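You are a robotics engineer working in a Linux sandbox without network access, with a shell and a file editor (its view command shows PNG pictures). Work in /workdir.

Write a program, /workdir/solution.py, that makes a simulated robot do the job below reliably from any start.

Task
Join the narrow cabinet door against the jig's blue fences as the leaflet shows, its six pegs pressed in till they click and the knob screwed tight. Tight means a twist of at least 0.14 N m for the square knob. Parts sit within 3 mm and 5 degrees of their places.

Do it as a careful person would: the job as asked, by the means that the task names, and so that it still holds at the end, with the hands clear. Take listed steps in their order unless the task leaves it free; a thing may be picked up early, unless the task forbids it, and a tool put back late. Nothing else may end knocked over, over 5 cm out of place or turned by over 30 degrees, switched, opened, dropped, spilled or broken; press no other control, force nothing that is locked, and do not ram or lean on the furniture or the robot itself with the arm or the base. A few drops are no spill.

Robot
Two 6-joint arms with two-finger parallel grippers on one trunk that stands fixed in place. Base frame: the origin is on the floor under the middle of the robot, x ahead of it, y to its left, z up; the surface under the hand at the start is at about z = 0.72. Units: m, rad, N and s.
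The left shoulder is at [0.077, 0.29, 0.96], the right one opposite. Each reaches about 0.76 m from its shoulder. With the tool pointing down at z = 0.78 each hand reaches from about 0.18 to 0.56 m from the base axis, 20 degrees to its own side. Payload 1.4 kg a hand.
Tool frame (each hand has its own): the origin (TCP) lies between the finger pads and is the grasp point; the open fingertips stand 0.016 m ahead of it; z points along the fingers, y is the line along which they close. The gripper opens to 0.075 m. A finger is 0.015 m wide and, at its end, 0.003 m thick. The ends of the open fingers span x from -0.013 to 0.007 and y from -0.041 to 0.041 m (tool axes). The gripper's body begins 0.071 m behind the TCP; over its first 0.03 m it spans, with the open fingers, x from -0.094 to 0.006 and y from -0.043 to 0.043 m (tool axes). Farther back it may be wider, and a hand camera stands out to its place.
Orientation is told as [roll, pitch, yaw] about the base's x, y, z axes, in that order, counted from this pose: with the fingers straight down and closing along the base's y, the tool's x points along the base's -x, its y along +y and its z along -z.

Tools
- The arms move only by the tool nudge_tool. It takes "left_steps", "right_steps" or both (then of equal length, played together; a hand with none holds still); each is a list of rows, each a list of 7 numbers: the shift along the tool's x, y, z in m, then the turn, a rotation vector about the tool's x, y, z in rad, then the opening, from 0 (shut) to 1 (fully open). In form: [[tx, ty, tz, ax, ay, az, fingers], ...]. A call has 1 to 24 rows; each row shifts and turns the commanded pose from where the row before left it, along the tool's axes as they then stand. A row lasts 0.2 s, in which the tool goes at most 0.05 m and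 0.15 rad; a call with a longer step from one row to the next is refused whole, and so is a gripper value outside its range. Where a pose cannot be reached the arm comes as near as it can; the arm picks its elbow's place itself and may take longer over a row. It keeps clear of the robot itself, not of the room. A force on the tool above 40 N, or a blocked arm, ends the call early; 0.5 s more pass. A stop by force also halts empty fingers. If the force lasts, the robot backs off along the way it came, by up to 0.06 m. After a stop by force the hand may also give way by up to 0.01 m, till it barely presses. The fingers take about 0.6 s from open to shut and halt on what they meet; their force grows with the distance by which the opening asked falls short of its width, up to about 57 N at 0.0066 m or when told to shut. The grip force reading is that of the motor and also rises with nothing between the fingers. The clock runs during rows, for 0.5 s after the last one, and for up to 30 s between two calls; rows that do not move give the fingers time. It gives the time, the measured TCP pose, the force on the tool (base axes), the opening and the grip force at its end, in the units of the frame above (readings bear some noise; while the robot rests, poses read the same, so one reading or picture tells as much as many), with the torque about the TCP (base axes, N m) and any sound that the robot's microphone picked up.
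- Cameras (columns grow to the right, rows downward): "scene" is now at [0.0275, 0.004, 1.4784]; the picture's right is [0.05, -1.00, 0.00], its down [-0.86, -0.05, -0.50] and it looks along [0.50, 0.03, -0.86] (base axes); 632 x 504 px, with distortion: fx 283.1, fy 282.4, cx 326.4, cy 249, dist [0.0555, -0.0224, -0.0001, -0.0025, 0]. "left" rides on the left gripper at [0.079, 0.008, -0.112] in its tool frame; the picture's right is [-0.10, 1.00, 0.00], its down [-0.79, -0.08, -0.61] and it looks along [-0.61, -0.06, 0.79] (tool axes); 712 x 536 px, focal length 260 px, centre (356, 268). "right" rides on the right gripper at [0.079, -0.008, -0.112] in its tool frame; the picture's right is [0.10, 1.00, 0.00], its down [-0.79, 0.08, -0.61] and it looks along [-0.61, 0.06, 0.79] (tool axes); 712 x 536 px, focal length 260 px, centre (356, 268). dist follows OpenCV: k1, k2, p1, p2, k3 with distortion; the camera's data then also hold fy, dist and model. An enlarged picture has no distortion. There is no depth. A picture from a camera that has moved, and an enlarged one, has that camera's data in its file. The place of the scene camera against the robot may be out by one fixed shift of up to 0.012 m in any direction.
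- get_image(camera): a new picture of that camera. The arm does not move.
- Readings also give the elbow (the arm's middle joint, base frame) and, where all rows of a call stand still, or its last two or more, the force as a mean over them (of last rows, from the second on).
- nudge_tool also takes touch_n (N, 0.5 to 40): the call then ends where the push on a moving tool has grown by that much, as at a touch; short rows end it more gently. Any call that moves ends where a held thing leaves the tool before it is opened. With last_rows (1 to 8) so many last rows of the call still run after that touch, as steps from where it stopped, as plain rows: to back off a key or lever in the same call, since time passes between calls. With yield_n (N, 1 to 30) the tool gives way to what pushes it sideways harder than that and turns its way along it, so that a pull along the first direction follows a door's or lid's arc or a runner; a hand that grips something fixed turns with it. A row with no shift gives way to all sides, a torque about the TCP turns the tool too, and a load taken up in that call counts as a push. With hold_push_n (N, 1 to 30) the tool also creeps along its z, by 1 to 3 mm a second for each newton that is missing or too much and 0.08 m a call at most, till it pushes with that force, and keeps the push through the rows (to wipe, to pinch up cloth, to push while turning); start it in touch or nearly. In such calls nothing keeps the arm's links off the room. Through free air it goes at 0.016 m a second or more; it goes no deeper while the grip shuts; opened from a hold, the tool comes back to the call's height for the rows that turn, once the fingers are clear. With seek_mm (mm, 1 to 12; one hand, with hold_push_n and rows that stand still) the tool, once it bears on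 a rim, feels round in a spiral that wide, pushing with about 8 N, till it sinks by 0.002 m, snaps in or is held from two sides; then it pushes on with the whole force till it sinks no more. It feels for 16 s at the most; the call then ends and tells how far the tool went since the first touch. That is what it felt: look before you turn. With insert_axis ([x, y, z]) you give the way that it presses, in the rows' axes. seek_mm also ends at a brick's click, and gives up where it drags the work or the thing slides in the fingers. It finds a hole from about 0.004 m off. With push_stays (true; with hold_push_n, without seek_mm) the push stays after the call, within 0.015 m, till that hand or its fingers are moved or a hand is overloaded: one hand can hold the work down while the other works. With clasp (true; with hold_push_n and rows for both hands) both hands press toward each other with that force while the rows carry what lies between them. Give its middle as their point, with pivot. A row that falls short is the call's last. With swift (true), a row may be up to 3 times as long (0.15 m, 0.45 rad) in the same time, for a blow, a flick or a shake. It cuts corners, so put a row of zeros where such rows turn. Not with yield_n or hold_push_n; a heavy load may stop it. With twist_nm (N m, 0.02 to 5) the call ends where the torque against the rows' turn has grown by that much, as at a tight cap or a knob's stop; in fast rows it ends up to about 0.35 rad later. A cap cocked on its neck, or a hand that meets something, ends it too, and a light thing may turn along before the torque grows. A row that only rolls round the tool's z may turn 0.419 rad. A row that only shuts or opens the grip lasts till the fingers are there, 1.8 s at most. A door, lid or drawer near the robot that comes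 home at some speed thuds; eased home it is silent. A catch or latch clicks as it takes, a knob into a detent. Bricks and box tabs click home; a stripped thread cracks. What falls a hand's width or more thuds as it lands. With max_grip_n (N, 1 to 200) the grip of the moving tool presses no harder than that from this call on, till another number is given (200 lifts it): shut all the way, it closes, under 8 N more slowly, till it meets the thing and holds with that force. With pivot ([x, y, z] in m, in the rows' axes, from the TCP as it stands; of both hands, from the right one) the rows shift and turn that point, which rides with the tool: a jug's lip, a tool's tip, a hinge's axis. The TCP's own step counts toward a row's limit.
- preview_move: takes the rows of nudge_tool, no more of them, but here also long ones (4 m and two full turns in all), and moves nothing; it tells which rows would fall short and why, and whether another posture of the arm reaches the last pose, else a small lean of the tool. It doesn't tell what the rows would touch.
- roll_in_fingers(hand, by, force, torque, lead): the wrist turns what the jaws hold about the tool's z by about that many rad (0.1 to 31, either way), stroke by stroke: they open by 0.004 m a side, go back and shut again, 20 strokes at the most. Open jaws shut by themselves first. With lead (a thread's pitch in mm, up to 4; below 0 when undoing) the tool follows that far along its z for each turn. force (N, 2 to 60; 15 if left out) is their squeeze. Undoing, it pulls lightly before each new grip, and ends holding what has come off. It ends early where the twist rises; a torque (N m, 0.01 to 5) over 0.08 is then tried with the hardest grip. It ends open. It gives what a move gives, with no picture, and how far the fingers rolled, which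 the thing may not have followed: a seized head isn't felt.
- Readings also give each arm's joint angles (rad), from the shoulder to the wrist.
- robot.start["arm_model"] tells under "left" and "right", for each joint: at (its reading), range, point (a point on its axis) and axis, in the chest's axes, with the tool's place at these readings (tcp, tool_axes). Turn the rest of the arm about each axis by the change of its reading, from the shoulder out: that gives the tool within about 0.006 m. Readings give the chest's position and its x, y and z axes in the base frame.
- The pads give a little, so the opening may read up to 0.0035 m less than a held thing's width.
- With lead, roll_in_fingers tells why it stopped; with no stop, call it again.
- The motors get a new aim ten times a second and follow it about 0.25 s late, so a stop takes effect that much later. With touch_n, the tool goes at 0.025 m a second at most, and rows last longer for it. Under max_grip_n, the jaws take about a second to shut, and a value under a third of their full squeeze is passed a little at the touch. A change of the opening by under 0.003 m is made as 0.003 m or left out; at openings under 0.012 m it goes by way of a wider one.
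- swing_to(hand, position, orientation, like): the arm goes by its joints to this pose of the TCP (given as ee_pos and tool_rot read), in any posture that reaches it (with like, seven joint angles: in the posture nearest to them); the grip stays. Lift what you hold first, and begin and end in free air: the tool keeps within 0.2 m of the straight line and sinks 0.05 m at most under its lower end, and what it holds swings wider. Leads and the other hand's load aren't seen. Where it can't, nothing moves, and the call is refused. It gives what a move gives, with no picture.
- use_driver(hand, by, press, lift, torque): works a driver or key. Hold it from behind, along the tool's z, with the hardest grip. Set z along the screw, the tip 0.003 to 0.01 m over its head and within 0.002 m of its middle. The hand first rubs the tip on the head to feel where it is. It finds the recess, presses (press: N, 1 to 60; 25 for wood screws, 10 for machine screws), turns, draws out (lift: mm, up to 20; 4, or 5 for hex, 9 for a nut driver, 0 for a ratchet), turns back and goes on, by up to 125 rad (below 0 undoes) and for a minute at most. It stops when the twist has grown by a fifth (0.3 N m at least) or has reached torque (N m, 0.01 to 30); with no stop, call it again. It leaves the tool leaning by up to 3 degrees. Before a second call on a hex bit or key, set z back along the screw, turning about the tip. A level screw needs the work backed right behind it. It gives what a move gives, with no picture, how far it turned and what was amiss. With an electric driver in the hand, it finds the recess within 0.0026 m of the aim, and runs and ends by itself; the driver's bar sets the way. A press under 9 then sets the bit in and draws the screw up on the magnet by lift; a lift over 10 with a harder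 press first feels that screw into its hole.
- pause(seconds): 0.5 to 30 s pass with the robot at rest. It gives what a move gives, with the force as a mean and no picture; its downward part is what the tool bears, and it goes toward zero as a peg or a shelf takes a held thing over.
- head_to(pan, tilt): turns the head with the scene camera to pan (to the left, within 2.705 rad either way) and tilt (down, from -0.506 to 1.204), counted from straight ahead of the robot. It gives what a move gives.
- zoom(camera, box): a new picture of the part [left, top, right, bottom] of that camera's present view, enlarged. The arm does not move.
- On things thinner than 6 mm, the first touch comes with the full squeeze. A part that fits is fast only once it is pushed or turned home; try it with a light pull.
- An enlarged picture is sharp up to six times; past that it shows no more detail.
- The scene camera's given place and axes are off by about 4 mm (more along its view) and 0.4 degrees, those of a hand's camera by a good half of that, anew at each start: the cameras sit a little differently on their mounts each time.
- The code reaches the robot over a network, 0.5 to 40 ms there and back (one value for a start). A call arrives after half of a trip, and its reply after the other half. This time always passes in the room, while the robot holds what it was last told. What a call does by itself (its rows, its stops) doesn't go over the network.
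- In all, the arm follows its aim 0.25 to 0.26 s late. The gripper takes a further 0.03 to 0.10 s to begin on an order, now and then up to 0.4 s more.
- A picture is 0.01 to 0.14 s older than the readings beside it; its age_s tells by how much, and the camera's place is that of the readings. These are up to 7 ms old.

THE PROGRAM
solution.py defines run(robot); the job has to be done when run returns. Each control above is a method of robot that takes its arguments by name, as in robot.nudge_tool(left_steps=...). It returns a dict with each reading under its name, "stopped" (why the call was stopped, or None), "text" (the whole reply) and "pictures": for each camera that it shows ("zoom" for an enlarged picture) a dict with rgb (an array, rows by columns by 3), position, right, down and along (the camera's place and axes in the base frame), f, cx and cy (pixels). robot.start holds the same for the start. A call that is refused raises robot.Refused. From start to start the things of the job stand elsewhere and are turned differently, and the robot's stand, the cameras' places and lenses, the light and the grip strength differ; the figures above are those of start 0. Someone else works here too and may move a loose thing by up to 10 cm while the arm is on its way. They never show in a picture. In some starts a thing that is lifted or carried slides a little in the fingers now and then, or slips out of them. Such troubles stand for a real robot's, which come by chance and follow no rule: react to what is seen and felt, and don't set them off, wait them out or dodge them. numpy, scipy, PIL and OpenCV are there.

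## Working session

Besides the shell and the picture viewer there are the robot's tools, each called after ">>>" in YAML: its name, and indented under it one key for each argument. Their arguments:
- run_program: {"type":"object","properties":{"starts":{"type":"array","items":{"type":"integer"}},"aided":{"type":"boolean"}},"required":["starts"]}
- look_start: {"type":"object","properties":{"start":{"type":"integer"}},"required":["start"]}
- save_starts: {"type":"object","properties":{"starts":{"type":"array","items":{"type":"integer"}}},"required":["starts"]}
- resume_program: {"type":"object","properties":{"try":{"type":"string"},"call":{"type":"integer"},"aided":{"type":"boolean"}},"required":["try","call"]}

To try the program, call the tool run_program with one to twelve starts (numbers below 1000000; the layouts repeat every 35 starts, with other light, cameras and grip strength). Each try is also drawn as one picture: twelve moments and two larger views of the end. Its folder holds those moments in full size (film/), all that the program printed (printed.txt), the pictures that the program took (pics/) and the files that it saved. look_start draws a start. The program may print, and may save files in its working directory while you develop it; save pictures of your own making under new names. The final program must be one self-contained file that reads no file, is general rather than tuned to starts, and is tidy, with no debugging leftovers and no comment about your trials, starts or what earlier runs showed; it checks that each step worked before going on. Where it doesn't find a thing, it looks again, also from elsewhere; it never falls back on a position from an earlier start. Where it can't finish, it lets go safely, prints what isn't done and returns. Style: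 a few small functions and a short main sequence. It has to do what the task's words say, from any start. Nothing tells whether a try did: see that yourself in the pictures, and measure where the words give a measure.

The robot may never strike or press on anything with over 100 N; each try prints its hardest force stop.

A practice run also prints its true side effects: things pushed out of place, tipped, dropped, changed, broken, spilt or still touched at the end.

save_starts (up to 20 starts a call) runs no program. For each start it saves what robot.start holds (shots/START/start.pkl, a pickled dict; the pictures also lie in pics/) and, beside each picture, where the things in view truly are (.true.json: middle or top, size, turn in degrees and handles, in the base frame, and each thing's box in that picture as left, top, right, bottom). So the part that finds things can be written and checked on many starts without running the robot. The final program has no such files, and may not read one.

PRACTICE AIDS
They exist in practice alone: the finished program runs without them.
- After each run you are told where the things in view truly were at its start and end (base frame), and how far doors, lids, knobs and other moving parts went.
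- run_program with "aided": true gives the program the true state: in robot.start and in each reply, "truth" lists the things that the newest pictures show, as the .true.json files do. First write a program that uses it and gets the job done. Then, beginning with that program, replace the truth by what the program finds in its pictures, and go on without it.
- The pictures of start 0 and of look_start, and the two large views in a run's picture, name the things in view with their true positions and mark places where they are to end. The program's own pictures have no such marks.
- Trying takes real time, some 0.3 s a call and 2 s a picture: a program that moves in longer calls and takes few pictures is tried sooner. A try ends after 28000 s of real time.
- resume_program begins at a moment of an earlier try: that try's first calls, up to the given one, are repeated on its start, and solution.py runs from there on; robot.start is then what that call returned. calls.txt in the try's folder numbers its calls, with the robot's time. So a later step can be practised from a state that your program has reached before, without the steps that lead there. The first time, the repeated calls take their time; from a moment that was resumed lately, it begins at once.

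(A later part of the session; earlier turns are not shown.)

```bash
cd /workdir && cat src/30_find.py
```

```text
# ---------------------------------------------------------------- finding things with the head camera

REGION = box(0.17, 0.83, -0.6, 0.6, TABLE, TABLE + 0.03)
CELL, MARGIN, FALLEN = 0.0025, 160, 0.019
GOOD_MATCH = {"panel": 0.53, "knob": 0.53}


def mosaic(tiles):
    """Enlarged pictures from one place, joined into one picture."""
    f = np.mean([tile["f"] for tile in tiles])
    corners = [((0, 0), tile["rgb"].shape[1::-1]) - np.array([tile["cx"], tile["cy"]]) for tile in tiles]
    corners = np.vstack([c * f / tile["f"] for c, tile in zip(corners, tiles)])
    centre, size = -corners.min(0), tuple(int(n) for n in np.ptp(corners, axis=0))
    total, weight = 0, 1e-6
    for tile in tiles:
        scale = f / tile["f"]
        warp = np.c_[scale * np.eye(2), centre - scale * np.array([tile["cx"], tile["cy"]])]
        inner = np.pad(np.ones(np.array(tile["rgb"].shape[:2]) - 6, np.uint8), 3)
        share = cv2.warpAffine(cv2.distanceTransform(inner, cv2.DIST_L1, 3).clip(0, 12), warp, size)[..., None]
        total = total + share * cv2.warpAffine(tile["rgb"], warp, size, flags=cv2.INTER_CUBIC)
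        weight = weight + share
    return Picture({**tiles[0], "rgb": np.uint8(total / weight), "f": f, "cx": centre[0], "cy": centre[1]})


class Overview:
    """A picture of the table from high up, and the search for things in it."""

    def __init__(self, picture, camera, cover, left=1.0):
        self.picture, self.camera, self.cover, self.left, self.maps = picture, camera, list(cover), left, {}
        self.xs, self.ys = (np.arange(REGION[0, k] - 0.03, REGION[-1, k], CELL / 2) for k in (0, 1))

    def open_view(self):
        """Which pixels no cover takes up."""
        mask = np.uint8(self.picture.rgb.any(2))
        for thing in self.cover:
            for solid in thing.shape.solids:
                corners = self.picture.pixels(self.camera, apply(thing.pose, solid))
                cv2.fillConvexPoly(mask, cv2.convexHull(np.int32(corners.clip(-9999, 9999))), 0)
        return cv2.erode(mask, np.ones((5, 5)))

    def from_above(self, image, height):
        points = np.stack(np.broadcast_arrays(self.xs, self.ys[:, None], TABLE + height), -1)
        return cv2.remap(image, self.picture.pixels(self.camera, points).astype(np.float32), None, cv2.INTER_LINEAR)

    def edge_map(self, height):
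        """Seen from straight above at this height: how near each cell is to an edge, for eight directions."""
        if height not in self.maps:
            dx, dy, facing = gradients(self.from_above(self.picture.tone, height))
            strength = ((np.hypot(dx, dy) - 0.012) / 0.04).clip(0, 1)
            near = np.array([cv2.blur(cv2.dilate(strength * way, np.ones((3, 3))), (3, 3)) for way in facing])
            near = np.where(self.from_above(self.open_view, height), near, 0.2)
            self.maps[height] = np.pad(np.uint16(100 * near[:, ::2, ::2]), ((0, 0), (MARGIN, MARGIN), (MARGIN, MARGIN)))
        return self.maps[height]

    def candidates(self, kind, count):
        """The poses on the table in which the outer edges of the shape's upper faces lie best on edges."""
        shape = SHAPES[kind]
        beside = (shape.points[:, None] + ring(0.0025, 0, corners=4)[:4]) * (1, 1, 0)
        rims = np.all([shape.distance(beside + z * UP) > 0 for z in (0.0095, 0.018)], 0)
        upper = np.maximum(shape.one[:, 2], shape.other[:, 2]) > 0.99
        sides = [np.flatnonzero(upper & rim) for rim in rims.T]
        sides = np.array([side[np.linspace(0, len(side) - 1, 16).astype(int)] for side in sides])
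        heights = np.array([0.0125, 0.019, 0.0245])[np.digitize(shape.points[sides, 2], (0.016, 0.022))]
        rows, columns = len(self.ys[::2]), len(self.xs[::2])
        best, best_yaw = np.zeros((rows, columns)), np.zeros((rows, columns))
        limit = {"jig": 0.2, "knob": np.pi / 4}.get(kind, np.pi / 2)
        for yaw in np.arange(-limit, limit, 0.0035 / shape.radius):
            offsets = np.round(apply(flat(0, 0, 0, yaw), shape.points[sides])[..., :2] / CELL).astype(int) + MARGIN
            facing = facing_of(apply(flat(0, 0, 0, yaw + np.pi / 2), shape.tangents[sides]))
            score = np.prod([sum((self.edge_map(height)[k, j:j + rows, i:i + columns] for (i, j), k, height in zip(*side)), 100)
                             for side in zip(offsets, facing, heights)], 0, float)
            best_yaw[score > best] = yaw
            best = np.maximum(best, score)
        for _ in range(count):
            j, i = np.unravel_index(best.argmax(), best.shape)
            cv2.circle(best, (int(i), int(j)), 7, 0, -1)
            yield flat(self.xs[2 * i], self.ys[2 * j], TABLE, best_yaw[j, i])

    def fit(self, kind, T, root, doubt=FIXED, more_cover=()):
        return Fit([self.picture], self.camera, np.eye(4), doubt, [(Thing(kind, T), root)], [*self.cover, *more_cover])

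    def find_jig(self):
        """Finds the jig and, by its known size, the true height and tilt of the camera."""
        fits = [self.fit("jig", T, sliding(0.008, 0.015), spread(0, 0, 0.008, 0.006, 0.006, 0)).search().refine()
                for T in self.candidates("jig", 4)]
        fit = max(fits, key=lambda fit: fit.matches[0])
        self.camera, self.maps = fit.keep(), {}
        return fit.things[0]

    def find_leaflet(self, jig):
        fits = [self.fit("leaflet", jig.pose @ flat(x, y), sliding(0.025, 0.12)).search().refine()
                for x in (0.07, 0.11, 0.15) for y in (-0.21, -0.16, -0.11)]
        return max(fits, key=lambda fit: fit.matches[0]).kept()

    def find_parts(self, wanted, known):
        """The best matches, as many of each kind as wanted, that overlap neither each other nor known things."""
        options, eye = [], self.camera[:3, 3]
        for kind in set(wanted):
            root = sliding(0.002, 0.002 / SHAPES[kind].radius)
            for T in self.candidates(kind, wanted.count(kind) + len(known) + 7):
                ray = T[:3, 3] + 0.016 * UP - eye
                ground = min(BOARD, ground_under(ray_at(eye, ray, BOARD + 0.016), known))
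                T = pose(ray_at(eye, ray, ground + 0.016) - 0.016 * UP, T[:3, :3])
                options += [self.fit(kind, T @ flat(0, 0, 0, yaw), root).refine().kept()
                            for yaw in ((0, np.pi) if kind == "stile" else (0,))]
        found = []
        for thing in sorted(options, key=lambda t: -t.match * t.shape.radius ** 0.15):
            if thing.kind.endswith("rail") and (thing.kind == "knob rail") != self.has_stud(thing):
                continue
            if (thing.match > GOOD_MATCH.get(thing.kind, 0.67) and [t.kind for t in found].count(thing.kind) < wanted.count(thing.kind)
                    and thing.place[1] < self.left and not any(overlap(thing, other) for other in found + known)):
                found.append(thing)
        return found

    def traced(self, thing):
        """Where the thing's visible edges lie in the map at the fallen things' height: direction, row and column."""
        chosen = Fit([], self.camera, np.eye(4), FIXED, [(thing, FIXED)]).visible()[0]
        points, ends = (self.on_map(thing, thing.shape.points[chosen] + k * thing.shape.tangents[chosen]) for k in (0, 0.001))
        return np.c_[facing_of(np.cross(ends - points, UP)), np.round(points[:, 1::-1]).astype(int)]

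    def on_map(self, thing, points):
        eye = self.camera[:3, 3]
        return (ray_at(eye, apply(thing.pose, points) - eye, TABLE + FALLEN) - (self.xs[0], self.ys[0], 0)) / CELL + MARGIN

    def clues(self, known):
        """Maps of the edges that no known thing explains, and a last one of where the colour is the door's."""
        edges = self.edge_map(FALLEN)
        explained = np.zeros(edges.shape, bool)
        for thing in known:
            explained[tuple(self.traced(thing).clip(0, np.array(edges.shape) - 1).T)] = True
        pale = self.from_above(((0.25 - norm(self.hue - np.float32((0.04, 0.07)))) / 0.12).clip(0, 1), FALLEN)[::2, ::2]
        edges = np.where(maximum_filter(explained, 3, mode="wrap"), edges.clip(max=20), edges)
        return np.vstack([edges, np.pad(np.uint16(100 * pale), MARGIN)[None]])

    def signs(self, thing):
        """The cells of those maps in which the thing shows: sixty for its edges, the others for its face."""
        edges, points = self.traced(thing), thing.shape.points
        face = self.on_map(thing, points[np.abs(points[:, 2] - 0.019) < 0.0005] * (0.5, 0.85, 1))
        face = np.c_[np.full(len(face), 8), np.round(face[:, 1::-1]).astype(int)]
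        counts = (60, 0 if thing.kind == "knob" else 20)
        return np.vstack([cells[np.linspace(0, len(cells) - 1, n).astype(int)] for cells, n in zip((edges, face), counts)])

    def covers_board(self, part):
        return self.clues([])[tuple(self.signs(part)[60:].T)].mean() > 70

    def find_fallen(self, kind, places, rivals, known):
        """The best match, if any is good, for a thing that has come to rest near one of the places in any way."""
        clues, guesses = self.clues(known), []
        for place, axes in itertools.product(places, fallen_axes(kind)):
            middle = np.r_[place[:2].clip(REGION[0, :2], REGION[-1, :2]), TABLE + FALLEN]
            T = pose(middle - axes @ np.mean(SHAPES[kind].bounds, 0), axes)
            scores = sum(clues[k, j - 50:j + 50, i - 50:i + 50] for k, j, i in self.signs(Thing(kind, T)))
            j, i = np.unravel_index(scores.argmax(), scores.shape)
            guesses.append((int(scores.max()), shifted(T, (CELL * (i - 50), CELL * (j - 50), 0))))
        things = rivals + [self.rested(Thing(kind, T @ flat(0, 0, 0, np.pi * (kind == "stile") * count)), known)
                           for count, (_, T) in enumerate(sorted(guesses, key=lambda guess: -guess[0])[:24])]
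        merits = [thing.match + clues[tuple(self.signs(thing).T)].mean() / 100 + 0.06 * lies_flat(thing.pose) for thing in things]
        debug("fallen", self, list(zip(merits, things)))
        return [things[np.argmax(merits)]] if max(merits) > 1.15 else []

    def rested(self, thing, known):
        """The thing fitted in all six ways, so that it still rests on something."""
        for shift in (0.003, 0.0015, 0.0003):
            fit = self.fit(thing.kind, self.settled(thing, known), tumbling(thing, shift), more_cover=known)
            thing = fit.search(400).refine().kept()
        level = flat(*thing.place[:2], min(BOARD, ground_under(thing.place, known)), heading(thing.pose))
        if thing.pose[2, 2] > 0.998 and abs(level[2, 3] - thing.place[2]) < 0.003:
            return self.fit(thing.kind, level, sliding(0.001, 0.001 / thing.shape.radius), more_cover=known).refine().kept()
        return thing

    def settled(self, thing, known):
        """The thing's pose, moved along the line of sight till it rests on something."""
        sight = (thing.place - self.camera[:3, 3]) / norm(thing.place - self.camera[:3, 3])
        poses = shifted(thing.pose, np.outer(np.arange(-0.05, 0.05, 0.001), sight))
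        sunk = clearance(poses, thing.shape.skin, 0.0, [*known, TABLE_TOP]) < -0.0012
        return poses[max(0, np.r_[sunk, True].argmax() - 2)]

    def still_there(self, thing, things):
        """Whether the thing lies about where it did; its pose is then made exact."""
        others = [other for other in things if other is not thing]
        fit = self.fit(thing.kind, thing.pose, sliding(0.002, 0.002 / thing.shape.radius), more_cover=others).search().refine()
        thing.pose = fit.poses()[1]
        return fit.matches[0] > GOOD_MATCH.get(thing.kind, 0.67)

    def has_stud(self, rail):
        spots = apply(rail.pose, np.vstack([ring(radius, z) for radius in (0.5, 1.5, 3) for z in (19, 23, 27)]) / 1000)
        pixels = self.picture.pixels(self.camera, spots).astype(np.float32)
        tones = cv2.remap(self.picture.tone, pixels[None], None, cv2.INTER_LINEAR)[0]
        return np.ptp(tones, axis=0).max() > 0.25

    def hue(self):
        """Red over green and green over blue, judged against the grey table."""
        tone = np.log(cv2.GaussianBlur(self.picture.rgb.astype(np.float32), (0, 0), 0.8) + 8)
        hue = tone[..., :2] - tone[..., 1:]
        return hue - np.median(hue[(norm(hue) < 0.25) & (self.open_view > 0)], 0)

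    def table_edge(self, start, outward):
        """Where the grey of the table, or the view of it, ends on the way outward from the start."""
        across = np.cross(UP, outward) * np.linspace(-0.14, 0.14, 40)[:, None]
        line = start + np.outer(np.arange(0, 0.35, 0.002), outward)
        pixels = self.picture.pixels(self.camera, line[:, None] + across).astype(np.float32)
        other = np.where(self.open_view, self.hue.sum(2) > 0.17, 1).astype(np.float32)
        off = cv2.remap(other, pixels, None, cv2.INTER_NEAREST, borderValue=1).mean(1) > 0.8
        return line[np.r_[off[:-1], True].argmax()]

    def walnut(self):
        """How much each pixel has the pegs' colour."""
        hue = self.hue
        return ((hue[..., 0] - 0.7 * np.abs(hue[..., 1] - 0.5 * hue[..., 0]) - 0.04) / 0.13).clip(0, 1) * self.open_view

    def blobs(self, distance):
        """How much each pixel is the middle of a walnut spot as large as a peg's head at this distance."""
        size = 0.007 * self.picture.f / distance
        return size, cv2.GaussianBlur(self.walnut, (0, 0), 0.5 * size) - cv2.GaussianBlur(self.walnut, (0, 0), 1.6 * size)

    def find_pegs(self, count, known):
        (size, blobs), found = self.blobs(self.camera[2, 3] - TABLE), []
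        for _ in range(count + 20):
            row, column = np.unravel_index(blobs.argmax(), blobs.shape)
            if blobs[row, column] < 0.2:
                break
            cv2.circle(blobs, (int(column), int(row)), int(1.8 * size), 0, -1)
            peg = self.peg_at(np.array([column, row]), known)
            if peg.match > 0.64 and peg.place[1] < self.left and all(norm(peg.place - other.place) > 0.011 for other in found + known):
                found.append(peg)
        return sorted(found, key=lambda peg: -peg.match)[:count]

    def peg_near(self, place, known):
        size, blobs = self.blobs(norm(place - self.camera[:3, 3]))
        pixels = np.stack(np.indices(blobs.shape)[::-1], -1)
        blobs = blobs * np.exp(-(norm(pixels - self.picture.pixels(self.camera, place)) / size / 2) ** 2)
        return self.peg_at(pixels[np.unravel_index(blobs.argmax(), blobs.shape)], known)

    def peg_at(self, pixel, known):
        """The peg that best explains the colour and the edges around this pixel; a knot in the wood has no sharp outline."""
        options = [option for place, ways in peg_poses(self.camera[:3, 3], self.ray(pixel), known)
                   for option in self.walnut_likeness(place, ways, known)]
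        pegs = []
        for likeness, T in sorted(options, key=lambda pair: -pair[0])[:3]:
            peg, root = Thing("peg", T), sliding(0.0015, 0.1)
            if in_valley(peg.place, known):
                T, root = self.settled(peg, known), np.c_[root, np.r_[0, 0, 0, 0.2 * T[:3, 1]]]
            fit = self.fit("peg", T, root, more_cover=known).search(150).refine((3, 3, 2))
            pegs.append(fit.kept())
            pegs[-1].match = 0.6 * likeness + 0.4 * fit.matches[0] - 0.2 * (T[2, 3] > BOARD + 0.01 and fit.contrast < 0.11)
        return max(pegs, key=lambda peg: peg.match)

    def ray(self, pixels):
        return (pixels - self.picture.centre) / self.picture.f @ self.camera[:3, :2].T + self.camera[:3, 2]

    def walnut_likeness(self, place, ways, known):
        """For each way in which a peg may be turned: how well its outline near this place covers the colour, and its pose."""
        eye, middle = self.camera[:3, 3], self.picture.pixels(self.camera, place)
        scale = norm(place - eye) / self.picture.f / 0.0004
        grid = ray_at(eye, self.ray(middle + (np.indices((40, 40))[::-1].reshape(2, -1).T * 3 - 58.5) / scale), place[2])
        shown = np.float32(cv2.resize(np.uint8(~hidden(grid, eye, known)).reshape(40, 40), (120, 120)))
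        patch = cv2.warpAffine(self.walnut, np.c_[scale * np.eye(2), 59.5 - scale * middle], (120, 120)) * shown
        count = shown.sum() + 1
        centred = patch - shown * patch.sum() / count
        for axes, unlikely in ways:
            outline = np.zeros((100, 100), np.float32)
            for solid in SHAPES["peg"].solids[:1 if axes[2, 2] > 0.9 else 2]:
                corners = (self.picture.pixels(self.camera, place + solid @ axes.T) - middle) * scale + 49.5
                cv2.fillConvexPoly(outline, cv2.convexHull(np.int32(corners.round())), 1)
            area = cv2.matchTemplate(shown, outline, cv2.TM_CCORR).clip(0.4 * outline.sum())
            scores = cv2.matchTemplate(centred, outline, cv2.TM_CCORR) / np.sqrt(area * (1 - area / count).clip(0.5))
            _, best, _, corner = cv2.minMaxLoc(scores / (norm(centred.ravel()) + 1e-6))
            yield (best - unlikely - 2 * max(0.0, patch.mean() - 0.2),
                   pose(ray_at(eye, self.ray(middle + (np.array(corner) - 10) / scale), place[2]), axes))


def fallen_axes(kind):
    """The ways in which a part may lean on something, or the knob may topple."""
    if kind == "knob":
        return [turn(yaw * DEG * UP) @ turn((0, lean * DEG, 0)) for lean in (0, 73, 180) for yaw in range(0, 360, 10)]
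    size = np.ptp(SHAPES[kind].bounds, axis=0)
    leans = [turn((a / size[1], b / size[0], 0)) for a, b in itertools.product(np.arange(-2, 3) * 0.013, repeat=2)]
    return [turn(yaw * UP) @ lean for lean in leans for yaw in np.arange(0, np.pi, 0.004 / SHAPES[kind].radius)]


def ray_at(eye, ray, height):
    return eye + ray * (height - eye[2]) / ray[..., 2:]


def ground_under(place, things):
    """The height of the highest surface at this place."""
    line = np.c_[np.tile(place[:2], (40, 1)), TABLE + 0.001 * np.arange(40) + 0.0005]
    inside = np.any([thing.shape.distance(apply(inverse(thing.pose), line)) < 0 for thing in [*things, TABLE_TOP]], 0)
    return line[inside, 2].max(initial=TABLE - 0.0005) + 0.0005


def hidden(points, eye, things):
    """Which of the points lie behind one of the things."""
    result = np.zeros(len(points), bool)
    for thing in things:
        if norm(thing.place - np.mean(points, 0)) < thing.shape.radius + 0.1:
            result |= thing.shape.hides(apply(inverse(thing.pose), points), apply(inverse(thing.pose), eye))
    return result


def in_valley(place, known):
    """Whether the place is over a panel, round whose raised field a peg may come to rest in any way."""
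    return any((np.abs(apply(inverse(thing.pose), place)[:2]) < (0.024, 0.053)).all() for thing in known if thing.kind == "panel")


def peg_poses(eye, ray, known):
    """Where a peg that is seen along this ray may rest, in which ways it may be turned there, and how unlikely each is."""
    known = [thing for thing in known if thing.kind != "peg"]
    ground = ground_under(ray_at(eye, ray, TABLE + 0.007), known)
    ground = ground_under(ray_at(eye, ray, ground + 0.007), known)
    place, holders = ray_at(eye, ray, ground + 0.007), [thing for thing in known if thing.kind == "holder"]
    unlikely = 0.25 * (ground_under(place, holders) > BOARD)
    angles = (90, 65, 120, 150) if in_valley(place, known) else (90,)
    yield place, [(turn(yaw * DEG * UP) @ turn((0, -angle * DEG, 0)), unlikely) for angle in angles for yaw in range(0, 360, 15)]
    yield ray_at(eye, ray, ground + 0.005), [(FINGERS_DOWN, unlikely)]
    for thing in known:
        for hole in apply(thing.pose, thing.shape.holes):
            if norm(np.cross(hole + 0.006 * UP - eye, ray)) < 0.008 * norm(ray):
                yield hole + 0.005 * UP, [(np.eye(3), 0.0)]


def overlap(one, other):
    inner = [apply(inverse(b.pose) @ a.pose, a.shape.skin * 0.85 + a.shape.skin.mean(0) * 0.15) for a, b in ((one, other), (other, one))]
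    return min(other.shape.distance(inner[0]).min(), one.shape.distance(inner[1]).min()) < -0.001
```

```bash
cd /workdir && cat src/40_arm.py
```

```text
# ---------------------------------------------------------------- an arm, and how it differs from its readings

JOINTS = [0, 1, 3, 4, 5, 6]
USUAL_ERRORS = np.r_[[0] * 6, 0, 1, 11, 15, [0] * 8, 2.2, 1.3, 0.4, 0.2, 1.2, 0.6, [0] * 6] / 1000
ERROR_SIZES = np.r_[[40] * 6, 4, 4, 8, 8, 9, 9, 9, 15, 15, 1, 1, 1, [0.6] * 6, 1, 1, 1, 3, 3, 3] / 1000
PLAY = 0.0023
FRICTION_LAG = np.array([1.0, 5.5, 5.0, 8.0, 8.0, 8.0]) / 1000
FLEX = np.array([0, 0.3, 1.5, 11, 15, 0]) / 1000
GIVE = FLEX + 1 / np.array([200, 500, 340, 18, 18, 18])
READING_NOISE = np.r_[[0.0003] * 3, [0.001] * 3]


def read_pose(reply, side):
    return pose(reply[side + "_ee_pos"], Rotation.from_euler("xyz", reply[side + "_tool_rot"]).as_matrix() @ FINGERS_DOWN)


def straight(*corners):
    """Poses close together on straight lines through the corners."""
    poses = [corners[0]]
    for corner in corners[1:]:
        leg = twist_to(poses[-1], corner)
        count = int(max(norm(leg[:3]) / 0.008, norm(leg[3:]) / 0.05)) + 2
        poses += list(twisted(poses[-1], np.outer(np.arange(1, count + 1) / count, leg)))
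    return np.array(poses)


class Linkage:
    """The arm's joints, with a Kalman filter on its errors.

    The errors are: six joint offsets, four sags under gravity, the base's shift and tilt, the tool's shift, six
    backlashes, and a twist that holds only near the present pose.  `taut` tells which way each backlash is taken up.
    """

    def __init__(self, start, side):
        model = start["arm_model"][side]
        self.zero, self.limits = np.array(model["at"])[JOINTS], np.array(model["range"])[JOINTS].T + [[0.03], [-0.03]]
        self.limits[0, 2] = 0.36
        self.pivots = np.array(model["point"])[JOINTS] + start["chest position"]
        self.axes = np.array(model["axis"])[JOINTS]
        self.axes /= norm(self.axes)[:, None]
        self.tool = pose(np.add(model["tcp"], start["chest position"]),
                         Rotation.from_matrix(np.transpose(model["tool_axes"])).as_matrix())
        self.errors, self.covariance, self.taut = USUAL_ERRORS, np.diag(ERROR_SIZES ** 2), np.zeros(6)

    def chain(self, q):
        """The tool's pose as it would be read, its twist for each joint, and the joints' places."""
        T, pivots, axes = pose(np.zeros((*q.shape[:-1], 3))), [], []
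        for k, (pivot, axis) in enumerate(zip(self.pivots, self.axes)):
            pivots.append(T[..., :3, :3] @ pivot + T[..., :3, 3])
            axes.append(T[..., :3, :3] @ axis)
            R = turn((q[..., k, None] - self.zero[k]) * axis)
            T = T @ pose(pivot - R @ pivot, R)
        T, pivots, axes = T @ self.tool, np.stack(pivots, -2), np.stack(axes, -2)
        return T, np.concatenate([np.cross(axes, T[..., None, :3, 3] - pivots), axes], -1).swapaxes(-1, -2), pivots

    def gravity(self, q):
        """Roughly the torques that the links' weights put on the four middle joints."""
        T, twists, pivots = self.chain(q)
        centres = [(pivots[..., k, :] + pivots[..., k + 1, :]) / 2 for k in (1, 2, 3)]
        centres += [pivots[..., 5, :], (T @ (-0.044, 0, -0.09, 1))[..., :3]]
        weights = 9.81 * np.array([1.3, 1.0, 0.45, 0.4, 0.6])
        return np.stack([sum(w * (np.cross(UP, c - pivots[..., j, :]) * twists[..., 3:, j]).sum(-1)
                             for c, w in zip(centres[j - 1:], weights[j - 1:])) for j in range(1, 5)], -1)

    def true(self, q):
        """The tool's true pose at these readings, and its twists for each error."""
        torques = self.gravity(q)
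        bent = q + self.errors[:6]
        bent[..., 1:5] += self.errors[6:10] * torques
        T, twists, _ = self.chain(bent)
        slope = np.zeros((*q.shape[:-1], 6, len(self.errors)))
        slope[..., :6], slope[..., 6:10] = twists, twists[..., 1:5] * torques[..., None, :]
        slope[..., :5, 10:15], slope[..., :3, 15:18] = np.eye(5), T[..., :3, :3]
        slope[..., 18:24], slope[..., 24:] = -twists * self.taut, np.eye(6)
        for k in (0, 1):
            slope[..., :3, 13 + k] = np.cross(np.eye(3)[k], T[..., :3, 3] - self.pivots[0])
        return twisted(T, slope[..., 10:] @ self.errors[10:]), slope

    def solve(self, targets, seed=None, rounds=18):
        """The readings that bring the tool to the targets, and by how much (m) they miss."""
        if seed is None:
            wrist = targets[..., :3, 3] - 0.19 * targets[..., :3, 2] - self.pivots[0]
            seed = np.zeros((*targets.shape[:-2], 6)) + (0, 0.6, 1.6, 0.6, 1.57, 0)
            seed[..., 0] = self.axes[0, 2] * np.arctan2(wrist[..., 1], wrist[..., 0])
        q, scale = np.zeros((*targets.shape[:-2], 6)) + seed, np.r_[1, 1, 1, 0.15, 0.15, 0.15]
        for _ in range(rounds):
            T, slope = self.true(q)
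            miss, twists = twist_to(T, targets) * scale, slope[..., :6] * scale[:, None]
            if norm(miss).max() < 2e-5:
                break
            pull = np.einsum("...ij,...i->...j", twists, miss)
            free = ~((q <= self.limits[0]) & (pull < 0) | (q >= self.limits[1]) & (pull > 0))
            twists = twists * free[..., None, :]
            damping = (2e-5 + 0.2 * norm(miss) ** 2 / (norm(miss) + 0.01))[..., None, None] * np.eye(6)
            step = np.linalg.solve(twists.swapaxes(-1, -2) @ twists + damping, (pull * free)[..., None])[..., 0]
            q = (q + step).clip(*self.limits)
        return q, norm(miss)

    def forget_local(self, travel):
        kept = np.r_[np.ones(24), np.full(6, np.exp(-travel / 0.15))]
        self.errors = self.errors * kept
        self.covariance = self.covariance * np.outer(kept, kept) + np.diag((1 - kept ** 2) * ERROR_SIZES ** 2)

    def doubt(self, q):
        slope = self.true(q)[1]
        return np.linalg.cholesky(slope @ self.covariance @ slope.T + np.diag(READING_NOISE ** 2))

    def learn(self, q, fit):
        """Takes in what a fit that began with doubt(q) has found out about the tool's pose."""
        gain = self.covariance @ self.true(q)[1].T @ np.linalg.inv(fit.roots[0][:, :6]).T
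        self.errors = self.errors + gain @ fit.guess[:6]
        self.covariance = self.covariance - gain @ (np.eye(6) - np.linalg.inv(fit.information)[:6, :6]) @ gain.T


class Arm(Linkage):
    def __init__(self, robot, side):
        super().__init__(robot.start, side)
        self.robot, self.side, self.sign = robot, side, 1 if side == "left" else -1
        self.q, self.opening, self.held, self.hold, self.origin = self.zero, 0.075, None, None, None
        self.parking = pose((0.15, 0.55 * self.sign, 1.02), tool_axes(0.9 * self.sign, 0))
        self.view = Picture(robot.start["pictures"][side])
        self.note(robot.start)
        self.command = self.read
        self.mount = inverse(self.read) @ self.view.told

    def note(self, reply):
        self.reply, self.read = reply, read_pose(reply, self.side)
        self.width, self.force = reply[self.side + "_width"], np.array(reply[self.side + "_ft_force"])
        q = self.readings_for(self.read, np.array(reply[self.side + "_joint angles"])[JOINTS])
        self.forget_local(0.25 * norm(q - self.q))
        self.q, self.taut = q, (self.taut + (q - self.q) / PLAY).clip(-1, 1)

    def readings_for(self, T, q, damping=1e-3):
        for _ in range(2):
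            there, twists, _ = self.chain(q)
            q = q + np.linalg.solve(twists.T @ twists + damping * np.eye(6), twists.T @ twist_to(there, T))
        return q

    @property
    def pose(self):
        return self.true(self.q)[0]

    def send(self, commands, **options):
        """Plays poses, as the robot would read them, row by row; tells whether all were played."""
        self.stopped = ""
        for first in range(0, len(commands), 24):
            poses = np.array([self.command, *commands[first:first + 24]])
            steps = twist_to(np.eye(4), inverse(poses[:-1]) @ poses[1:])
            rows = [[*step, float(self.opening / 0.075)] for step in steps.tolist()]
            self.note(self.robot.nudge_tool(**{self.side + "_steps": rows}, **options))
            self.command = poses[-1]
            if self.reply["stopped"]:
                self.stopped = self.reply["stopped"]
                self.swing(self.read)
                if self.held and "left the tool" in self.stopped:
                    self.lose()
                return False
        return True

    def lose(self):
        thing, self.held = self.held, None
        thing.pose = self.pose @ inverse(self.hold)
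        raise Trouble(f"the {thing.kind} has slipped out of the fingers")

    def play(self, commands, pace, **options):
        """Goes through these joint commands, easing in and out."""
        poses = np.array([self.command, *self.chain(np.array(commands))[0]])
        legs = twist_to(poses[:-1], poses[1:])
        time = np.r_[0, np.cumsum(np.maximum(norm(legs[:, :3]) / 0.046, norm(legs[:, 3:]) / 0.138) / pace + 1e-9)]
        count = int(np.ceil(time[-1] + 1.2))
        speeds = np.minimum(np.minimum(np.arange(count) + 0.6, np.arange(count)[::-1] * 0.5 + 0.25), 1)
        at = np.interp(np.cumsum(speeds) / speeds.sum() * time[-1], time, np.arange(len(time)))
        leg = at.astype(int).clip(0, len(legs) - 1)
        poses = twisted(poses[leg], legs[leg] * (at - leg)[:, None])
        return self.send([*poses, poses[-1]], **options)

    @property
    def lead(self):
        """How far each joint's command is ahead of its reading."""
        return self.readings_for(self.command, self.q, 1e-7) - self.q

    def follow(self, path, pace, **options):
        """Goes through these joint readings, with each joint's command ahead by its friction and backlash."""
        lead, taut, commands = self.lead, self.taut, []
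        for q, step in zip(path, np.diff([self.q, *path], axis=0)):
            lead, taut = (lead + 6 * step).clip(-FRICTION_LAG, FRICTION_LAG), (taut + step / PLAY).clip(-1, 1)
            commands.append(q + lead + (taut - self.taut) * self.errors[18:24])
        arrived = self.play(commands, pace, **options)
        if arrived:
            self.taut = taut
        return arrived

    def move(self, *targets, pace=0.4, **options):
        """Straight lines of the tool through the targets."""
        path, miss = self.solve(straight(self.pose, *targets)[1:], self.q)
        if miss.max() > 0.006:
            raise Trouble("the way is out of reach")
        return self.follow(path, pace, **options)

    def rise(self, height, pace=0.4):
        """Straight up. At full stretch the force reading can stop a free move, so it goes on after a stop."""
        target = shifted(self.pose, height * UP)
        for _ in range(3):
            if self.follow(self.solve(straight(self.pose, target)[1:], self.q)[0], pace):
                return

    def shift(self, by, stride=0.003, **options):
        """A small move by the three big joints alone, which stick and slip less than those of the wrist."""
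        slope, count = self.true(self.q)[1][:3, :3], int(norm(by) / stride) + 1
        step = np.r_[np.linalg.solve(slope.T @ slope + 2e-4 * np.eye(3), slope.T @ by), 0, 0, 0]
        way = np.sign(step) * (np.abs(step) > 0.0005)
        start = self.q + way * FRICTION_LAG + np.abs(way) * (way - self.taut) * self.errors[18:24]
        before = self.pose
        arrived = self.send(self.chain(start + np.outer(np.r_[1:count + 1, count] / count, step))[0], **options)
        debug("shift", self, by, before, step)
        return arrived

    def miss(self, target, point=(0, 0, 0)):
        """The way from a point that rides on the tool to where it is with the tool at the target."""
        return apply(target, point) - apply(self.pose, point)

    def bearing(self, point):
        """Where a point that rides on the tool is, with the links bent by the upward force on it."""
        twists = self.true(self.q)[1][:3, 1:5]
        return apply(self.pose, point) + twists @ (FLEX[1:5] * twists[2] * max(0.0, self.force[2] - 1))

    def creep(self, spot, point=(0, 0, 0), force=8, tolerance=0.0005):
        """Brings a point of the tool down to the spot in small steps, or till it clicks or pushes this hard.

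        Once it bears, the commands of all joints lead so that the push stays upright.  Tells whether it clicked.
        """
        command, level = self.q + self.lead, self.bearing(point)[2]
        for count in range(80):
            at, twists = self.bearing(point), self.true(self.q)[1][:3, :6]
            debug("press", self, spot - at)
            if norm(spot - at) < tolerance + 0.00003 * count or self.force[2] > force:
                return False
            bears = np.clip((self.force[2] - 2) / 3, 0, 1)
            level = np.clip(level + bears * (at[2] - level), at[2] - 0.004, at[2] + 0.004)
            down = min(level - spot[2], 2.2 * tolerance if norm((spot - at)[:2]) < 2.2 * tolerance and bears < 0.5 else 0.0004)
            steps = np.linalg.solve(twists[:, :3].T @ twists[:, :3] + 2e-4 * np.eye(3), twists[:, :3].T)
            gains = 0.25 * bears + (1 - bears) * np.array([0.7, 0.6, 0.25])
            command[:3] += gains * (steps @ (np.r_[spot[:2], level] - at).clip(-0.004, 0.004)) - steps[:, 2] * down
            command, level = command - 1.6 * bears * GIVE * twists[2], level - down
            if not self.send([self.chain(command)[0]] * 2):
                raise Trouble("the hand was stopped on its way down")
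            if "snap" in self.reply["text"] or "click" in self.reply["text"]:
                return True
        return False

    def drag(self, targets, push):
        """Moves through the targets while pressing down; the soft arm is sent further till it gets there or slips off."""
        way = self.miss(targets[-1]) * (1, 1, 0)
        self.move(*targets, pace=0.12, hold_push_n=push, insert_axis=(-self.read[2, :3]).tolist())
        for _ in range(4):
            miss = self.miss(targets[-1])
            debug("dragging", miss * 1000, self.force)
            if miss @ way < 0.004 * norm(way) or miss[2] > 0.0055 or self.stopped:
                break
            self.send(shifted(self.command, np.outer((0.3, 0.6, 0.6), miss * (1, 1, 0))), hold_push_n=push,
                      insert_axis=(-self.read[2, :3]).tolist())
        self.swing(self.read)

    def ease(self):
        """Takes the push off the tool."""
        self.play([self.q + FLEX * self.true(self.q)[1][2, :6] * max(0.0, self.force[2])], 0.2)

    def grip(self, opening, **options):
        self.opening = min(opening, 0.075)
        self.send([self.command] * 2, **options)

    def swing(self, T):
        """Goes by the robot's own way to a pose as it is read, which also renews the record of the command."""
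        self.note(self.robot.swing_to(
            hand=self.side, position=T[:3, 3].tolist(), like=np.insert(self.q, 2, 0).tolist(),
            orientation=Rotation.from_matrix(T[:3, :3] @ FINGERS_DOWN).as_euler("xyz").tolist()))
        self.command = T

    def picture(self, points=None, margin=0.02):
        """A picture of the hand's camera, enlarged around the points if there are any."""
        if points is None:
            return Picture(self.robot.get_image(camera=self.side)["pictures"][self.side])
        view, camera = self.view, self.pose @ self.mount
        pixels = view.pixels(camera, points).clip(0, view.size)
        half = np.ptp(pixels, axis=0) / 2 + margin * view.f / norm(points.mean(0) - camera[:3, 3])
        half = view.size / 2 * np.clip((2 * half / view.size).max(), 1 / 6, 1)
        middle = ((pixels.min(0) + pixels.max(0)) / 2).clip(half, view.size - half)
        return Picture(self.zoom(middle - half, middle + half))

    def zoom(self, low, high):
        return self.robot.zoom(camera=self.side, box=np.r_[low, high].tolist())["pictures"]["zoom"]

    def wide_picture(self):
        """The part of the view that the fingers leave free, finer than a plain picture shows it."""
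        corners = itertools.product((0.02, 0.33, 0.64), (0, 0.31))
        return mosaic([self.zoom(self.view.size * corner, self.view.size * np.add(corner, 0.34)) for corner in corners])

    def find_mount(self):
        """The open fingertips show how the camera sits on the hand."""
        picture = self.picture(apply(self.pose, OPEN_TIPS.points), 0.008)
        fit = Fit([picture], self.mount, np.eye(4), spread(*[0.0025] * 3, *[0.004] * 3),
                  [(Thing("tips", np.eye(4), OPEN_TIPS), FIXED)]).search().refine()
        if fit.matches[0] > 0.8:
            self.mount = fit.keep()
        return fit.matches[0] > 0.8
```

```bash
cd /workdir && cat src/50_bench.py
```

```text
# ---------------------------------------------------------------- the bench and what lies on it

PARTS = ["stile", "stile", "rail", "rail", "knob rail", "panel", "panel", "knob", "holder"] + ["peg"] * 6
LOOKOUTS = [(x, y, TABLE) for x in (0.27, 0.45, 0.62) for y in (-0.45, -0.25, -0.05, 0.15, 0.35)]
TIP_SIDES = [(5.5, 16), (-5.2, 15), (-23.2, -6), (-70, -61), (6, -61), (6, -6)]


def finger_points():
    """Points on the edges of the finger on the +y side when shut, with the room that each needs."""
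    corners = np.array([(x, np.interp(-z, (-16, 6, 61), (3.2, 6, 26)), z) for x, z in TIP_SIDES])
    shares = [np.linspace(0, 1, n, endpoint=False)[:, None] for n in (4, 8, 6, 1, 6, 8)]
    outer = np.vstack([a + (b - a) * share for a, b, share in zip(corners, np.roll(corners, -1, 0), shares)])
    points = np.vstack([outer, outer * (1, 0, 1)]) / 1000
    return points, np.interp(-points[:, 2], (0, 0.05), (0.0, 0.003))


FINGER_POINTS, FINGER_ROOM = finger_points()
BODY_POINTS = np.array([(x, y, z) for x in (-94, -60, -25, 6) for y in np.linspace(-43, 43, 7) for z in (-71, -101)]) / 1000
BODY_ROOM = np.interp(BODY_POINTS[:, 0], (-0.094, -0.025), (0.0115, 0.003))
STALK_POINTS = np.array([(79, -9, -114), (79, 9, -114), (60, 0, -119), (40, 0, -124), (20, 0, -129), (-44, 0, -140),
                         (-44, 0, -190)]) / 1000
STALK_ROOM = [0.017, 0.017, 0.01, 0.01, 0.01, 0.045, 0.055]


def hand_points(opening, body_room=BODY_ROOM):
    finger = FINGER_POINTS + (0, opening / 2, 0)
    return (np.vstack([finger, finger * (1, -1, 1), BODY_POINTS, STALK_POINTS]),
            np.r_[FINGER_ROOM, FINGER_ROOM, body_room, STALK_ROOM])


BASE_PLATE = block("base plate", -1, 0.19, -0.45, 0.45, 0.81, 0.92)


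def plate_gaps(arm, q):
    """The room between the hand and the robot's own base plate, which the robot judges by its readings."""
    return clearance(arm.chain(q)[0], *hand_points(0.05, BODY_ROOM.clip(max=0.003)), [BASE_PLATE])


class Bench:
    """What is known about the table, the things on it and the arms."""

    def __init__(self, robot):
        self.robot, self.arms = robot, [Arm(robot, "left"), Arm(robot, "right")]
        self.loose, self.joined, self.lost = [], [], []
        self.active, self.focus, self.play, self.whim = None, None, FIXED, 0.0
        for arm in self.arms:
            arm.swing(arm.parking)
        robot.head_to(pan=0.0, tilt=1.04)
        self.scene = Picture(robot.get_image(camera="scene")["pictures"]["scene"])
        picture = self.head_picture()
        view = Overview(picture, picture.told, [TRUNK])
        self.jig = view.find_jig()
        if self.jig.match < 0.6:
            raise Trouble("the jig is not in sight")
        self.leaflet, self.head = view.find_leaflet(self.jig), view.camera
        self.left = view.table_edge(apply(self.jig.pose, (-0.05, 0.05, 0)), (0, 1, 0))[1]
        self.furnish()
        self.find_loose(self.overview(picture, self.head, [TRUNK]))
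        self.front = min(apply(thing.pose, thing.shape.skin)[:, 0].min() for thing in self.things)

    def overview(self, picture, camera, cover):
        return Overview(picture, camera, [self.leaflet, *cover], self.left)

    def furnish(self):
        self.furniture = [Thing("leaflet", self.leaflet.pose, LEAFLET_STAND),
                          block("chest", self.jig.place[0] - 0.14, 2, self.left, 2, 0, TABLE + 0.125)]

    @property
    def things(self):
        """All that stands on the table."""
        return [thing for thing in (self.jig, *self.joined, *self.loose) if all(thing is not arm.held for arm in self.arms)]

    def head_zoom(self, points):
        pixels = self.scene.pixels(self.scene.told, points)
        middle = (pixels.min(0) + pixels.max(0)) / 2
        half = self.scene.size / 2 * max(1 / 6, ((np.ptp(pixels, axis=0) + 8) / self.scene.size).max())
        return self.robot.zoom(camera="scene", box=np.r_[middle - half, middle + half].tolist())["pictures"]["zoom"]

    def head_picture(self):
        tiles = itertools.product(((0.17, 0.45), (0.45, 0.83)), ((-0.6, -0.19), (-0.19, 0.19), (0.19, 0.6)))
        return mosaic([self.head_zoom(box(*xs, *ys, TABLE, TABLE)) for xs, ys in tiles])

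    def missing(self):
        return list((Counter(PARTS) - Counter(thing.kind for thing in self.joined + self.loose)).elements())

    def find_loose(self, view):
        """Looks for the missing things: lying flat anywhere, and fallen near where one of their kind was lost."""
        found = view.find_parts([kind for kind in self.missing() if kind != "peg"], self.things)
        lost = {thing.kind for thing in self.lost} - {"peg", "holder"}
        self.loose += [thing for thing in found if thing.kind not in lost]
        for kind in (kind for kind in self.missing() if kind in lost):
            rivals = [thing for thing in found if thing.kind == kind and not any(overlap(thing, other) for other in self.things)]
            places = [thing.place for thing in self.lost if thing.kind == kind][-2:]
            self.loose += view.find_fallen(kind, places, rivals, self.things)
        self.loose += view.find_pegs(self.missing().count("peg"), self.things)
        debug("found", self, view)

    def survey(self, by_head=True):
        """Keeps the things that are still where they were, and looks for the others and the last one handled anew."""
        self.use(None)
        view = self.overview(self.head_picture(), self.head, [TRUNK])
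        if self.play.size:
            Fit([view.picture], self.head, np.eye(4), FIXED, [(thing, FIXED) for thing in self.joined],
                self.loose, self.joined, 3 * self.play).search().refine().move_group()
        while 0 < len(self.joined) <= len(SLOTS) and not all(map(view.covers_board, self.joined)):
            self.loose, self.play = self.loose + [self.joined.pop()], FIXED
        for thing in list(self.loose):
            if thing.kind == "peg" or thing is self.focus or not view.still_there(thing, self.things):
                self.loose.remove(thing)
                self.lost.append(thing)
        if by_head:
            self.find_loose(view)

    def search(self, kind):
        """Looks down with the hands' cameras on one part of the table after the other, till such a thing is found."""
        lost = [thing.place for thing in self.lost if thing.kind == kind][-1:] or [(0.6, -0.3, 0) if kind == "peg" else (0.2, 0, 0)]
        angles = np.array(list(itertools.product(range(-90, 91, 30), range(-10, 41, 10)))) * DEG
        for spot in sorted(LOOKOUTS, key=lambda spot: norm(np.subtract(spot, lost[0]))):
            tools = np.array([pose(spot, tool_axes(*pair)) @ pose((-0.02, 0, -0.17)) for pair in angles])
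            with contextlib.suppress(Trouble):
                arm, best = self.easiest(lambda arm: strain(self, arm, tools, 0.075, []) + 8 * angles[:, 1] - np.abs(angles[:, 0]))
                arm.opening = 0.075
                self.travel(arm, tools[best])
                self.look(arm)
                self.find_loose(self.overview(arm.wide_picture(), arm.pose @ arm.mount, gripper_things(arm.pose, arm.width)))
            if any(thing.kind == kind for thing in self.loose):
                return
        raise Trouble(f"no {kind} is in sight")

    def easiest(self, costs_for):
        """The arm and the option with the least cost."""
        costs = np.array([costs_for(arm) for arm in self.arms])
        side, best = np.unravel_index(costs.argmin(), costs.shape)
        if costs.min() == np.inf:
            raise Trouble("no hand gets there")
        return self.arms[side], best

    def inspect(self, part, root):
        """Parks the hands and measures a part against the jig in an enlarged picture of the head camera."""
        self.use(None)
        self.focus = part
        picture = Picture(self.head_zoom(apply(self.jig.pose, box(-0.165, 0.02, -0.35, 0.024, 0.012, 0.03))))
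        loose = [(part, root)] + [(thing, FIXED) for thing in self.joined if thing is not part and self.play.size]
        fit = Fit([picture], self.head, np.eye(4), spread(0.0005, 0.0005, 0, 0, 0, 0), loose,
                  self.things_but(*dict(loose)), self.joined, 2 * self.play).search()
        fit.keep()
        loose = [(part, root), (self.jig, FIXED)] + [(thing, self.looseness(thing)) for thing in self.joined if thing is not part]
        fit = Fit([picture], self.head, np.eye(4), spread(0.0005, 0.0005, 0.0005, 0, 0, 0.001), loose,
                  group=self.joined, play=self.play).refine((4, 3, 3, 2))
        debug("inspect", fit, part)
        if fit.matches[0] < 0.5:
            raise Trouble(f"the {part.kind} is not where it should be")
        fit.keep()

    def any(self, kind):
        """A loose thing of this kind."""
        if all(thing.kind != kind for thing in self.loose):
            self.search(kind)
        return next(thing for thing in self.loose if thing.kind == kind)

    def things_but(self, *these):
        return [thing for thing in self.things if all(thing is not other for other in these)]

    def obstacles(self, *ignore):
        return self.things_but(*ignore) + self.furniture + [TABLE_TOP]

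    def use(self, arm):
        """Only one arm at a time is over the table."""
        if self.active not in (None, arm):
            self.active.rise(max(0.0, TABLE + 0.16 - self.active.pose[2, 3]), 0.8)
            self.active.swing(self.active.parking)
        self.active = arm

    def room(self, tools, opening, ignore=()):
        """How far a hand stays from everything at each of these poses."""
        return clearance(tools, *hand_points(opening), self.obstacles(*ignore))

    def gaps(self, tools, arm):
        """The same for this arm's hand as it is, with what it holds."""
        gaps = self.room(tools, max(arm.opening, arm.width))
        if arm.held:
            gaps = np.minimum(gaps, clearance(tools, apply(inverse(arm.hold), arm.held.shape.skin), 0.0, self.obstacles()))
        return gaps

    def heights(self, arm, tools):
        """The least heights at which the hand passes over everything along these poses, with gentle slopes."""
        lifts = np.arange(0, 0.16, 0.007)
        gaps = self.gaps(shifted(tools, lifts[:, None, None] * UP).reshape(-1, 4, 4), arm).reshape(len(lifts), -1)
        needed = tools[:, 2, 3] + lifts[(gaps >= np.minimum(0.012, gaps.max(0) - 0.001)).argmax(0)]
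        legs = twist_to(tools[:-1], tools[1:])
        way = np.r_[0, np.cumsum(norm(legs[:, :2]) + 0.1 * norm(legs[:, 3:]))]
        apart = (np.abs(way - way[:, None]) - 0.02).clip(0)
        return np.maximum(tools[:, 2, 3], np.where(needed > tools[:, 2, 3], needed - 0.6 * apart, 0).max(1))

    def passage(self, arm, target, end, detour):
        """The joints' way to the target, bowed aside by the detour and lifted over everything, and its least gap."""
        here, best = arm.pose, (0.0, None)
        across = np.linspace(arm.q, end, int(max(np.abs(end - arm.q).max(), 8 * norm(detour)) / 0.025) + 2)
        level = shifted(arm.true(across)[0], np.outer(np.sin(np.linspace(0, np.pi, len(across))), detour))
        level[:, 2, 3] = np.maximum(level[:, 2, 3] * (not arm.held), np.linspace(here[2, 3], target[2, 3], len(level)))
        heights = self.heights(arm, level)
        for lift in (0.0, 0.015, 0.03, 0.05, 0.08, 0.12, 0.18):
            level[:, 2, 3] = np.maximum(heights, min(here[2, 3], target[2, 3]) + lift)
            up, down = arm.solve(straight(here, level[0]), arm.q)[0], arm.solve(straight(level[-1], target), end)[0]
            path = np.vstack([up, arm.solve(level, across, 8)[0], down])
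            gaps = np.minimum(self.gaps(arm.true(path)[0], arm), plate_gaps(arm, path) + 0.005)
            gap = gaps[len(up):-len(down)].min()
            legs_free = gaps[:len(up)].min() > min(0, gaps[0]) - 0.002 and gaps[-len(down):].min() > 0
            if legs_free and gap > best[0] and np.abs(np.diff(path, axis=0)).max() < 0.3:
                best = gap, path
            if best[0] > 0.01:
                break
        return best

    def travel(self, arm, target):
        """Lifts the hand just enough to pass over everything, and brings it to the target."""
        self.use(arm)
        if not arm.held and arm.width > arm.opening + 0.02:
            arm.grip(arm.opening)
        (end, miss), best = arm.solve(target), (0.0, None)
        if miss > 0.003:
            raise Trouble("the place is out of reach")
        for x, y in ((0, 0), (-0.08, 0), (-0.04, -0.08), (-0.04, 0.08), (0.06, 0)):
            best = max(best, self.passage(arm, target, end, np.array([x, y, 0])), key=lambda way: way[0])
            if best[0] > 0.006:
                break
        if best[0] < 0.001:
            raise Trouble("there is no free way")
        if not arm.follow(best[1], 0.4 if arm.held else 0.9):
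            raise Trouble("the hand was stopped on its way")

    def look(self, arm, focus=None, root=FIXED, close=None):
        """Fits the things in the hand's picture, and in one enlarged around the close points; the arm learns from it.

        Tells how well the focus matched.
        """
        self.picture = arm.picture()
        pictures = [self.picture] + ([] if close is None else [arm.picture(close, 0.012)])
        tool, loose = arm.pose, [(focus, root)] if focus else []
        for thing in self.things:
            seen = self.picture.within(self.picture.pixels(tool @ arm.mount, apply(thing.pose, thing.shape.points))).mean()
            size = thing.shape.radius * self.picture.f / norm(thing.place - tool[:3, 3])
            if thing is not focus and seen > 0.05 and size > 20:
                loose.append((thing, FIXED))
        if not loose:
            return 0.0
        cover = [self.leaflet, *gripper_things(tool, arm.width)]
        if arm.held:
            arm.held.pose = tool @ inverse(arm.hold)
            cover.append(arm.held)
        rough = Fit(pictures, tool, arm.mount, arm.doubt(arm.q), loose, cover, self.joined, self.play).search()
        loose = [(thing, root if thing in (focus, self.jig) else self.looseness(thing)) for thing, root in loose]
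        fit = Fit(pictures, tool, arm.mount, arm.doubt(arm.q), loose, cover, self.joined, self.play)
        fit.guess[:len(rough.guess)] = rough.guess
        fit.refine()
        debug("look", fit, arm, focus)
        if fit.overall < 0.45:
            return 0.0
        arm.learn(arm.q, fit)
        fit.move_group()
        if focus and fit.matches[0] > 0.45:
            focus.pose = fit.poses()[1]
        return fit.matches[0] if focus else fit.overall

    def looseness(self, thing):
        shift = 0.0005 if thing in self.joined else 0.001
        return sliding(shift, min(0.03, 0.6 * shift / thing.shape.radius))

    def calibrate(self, arm):
        """A few looks at the jig from different sides teach the arm its errors."""
        middle = apply(self.jig.pose, (-0.11, -0.165 + 0.04 * arm.sign, 0))
        ahead = np.arctan2(*(middle - arm.pivots[0])[1::-1])
        views = [((-0.05, 0, 0.17), 0, 12), ((-0.02, 0.05, 0.11), -0.7, 25), ((-0.05, -0.05, 0.1), 0.7, 15),
                 ((-0.03, 0, 0.08), 0, 30)]
        mounted, good = False, 0
        for offset, yaw, tilt in views * 2:
            tilts = tilt + np.arange(-20, 31, 5)
            targets = np.array([pose(middle + offset, tool_axes(ahead + yaw, angle * DEG)) for angle in tilts])
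            with contextlib.suppress(Trouble):
                self.travel(arm, targets[(strain(self, arm, targets, 0.075, []) + 0.04 * np.abs(tilts - tilt)).argmin()])
                mounted = mounted or arm.find_mount()
                good += self.look(arm) > 0.6
            if mounted and good == len(views):
                return
        raise Trouble(f"the {arm.side} camera does not match what it sees")
```

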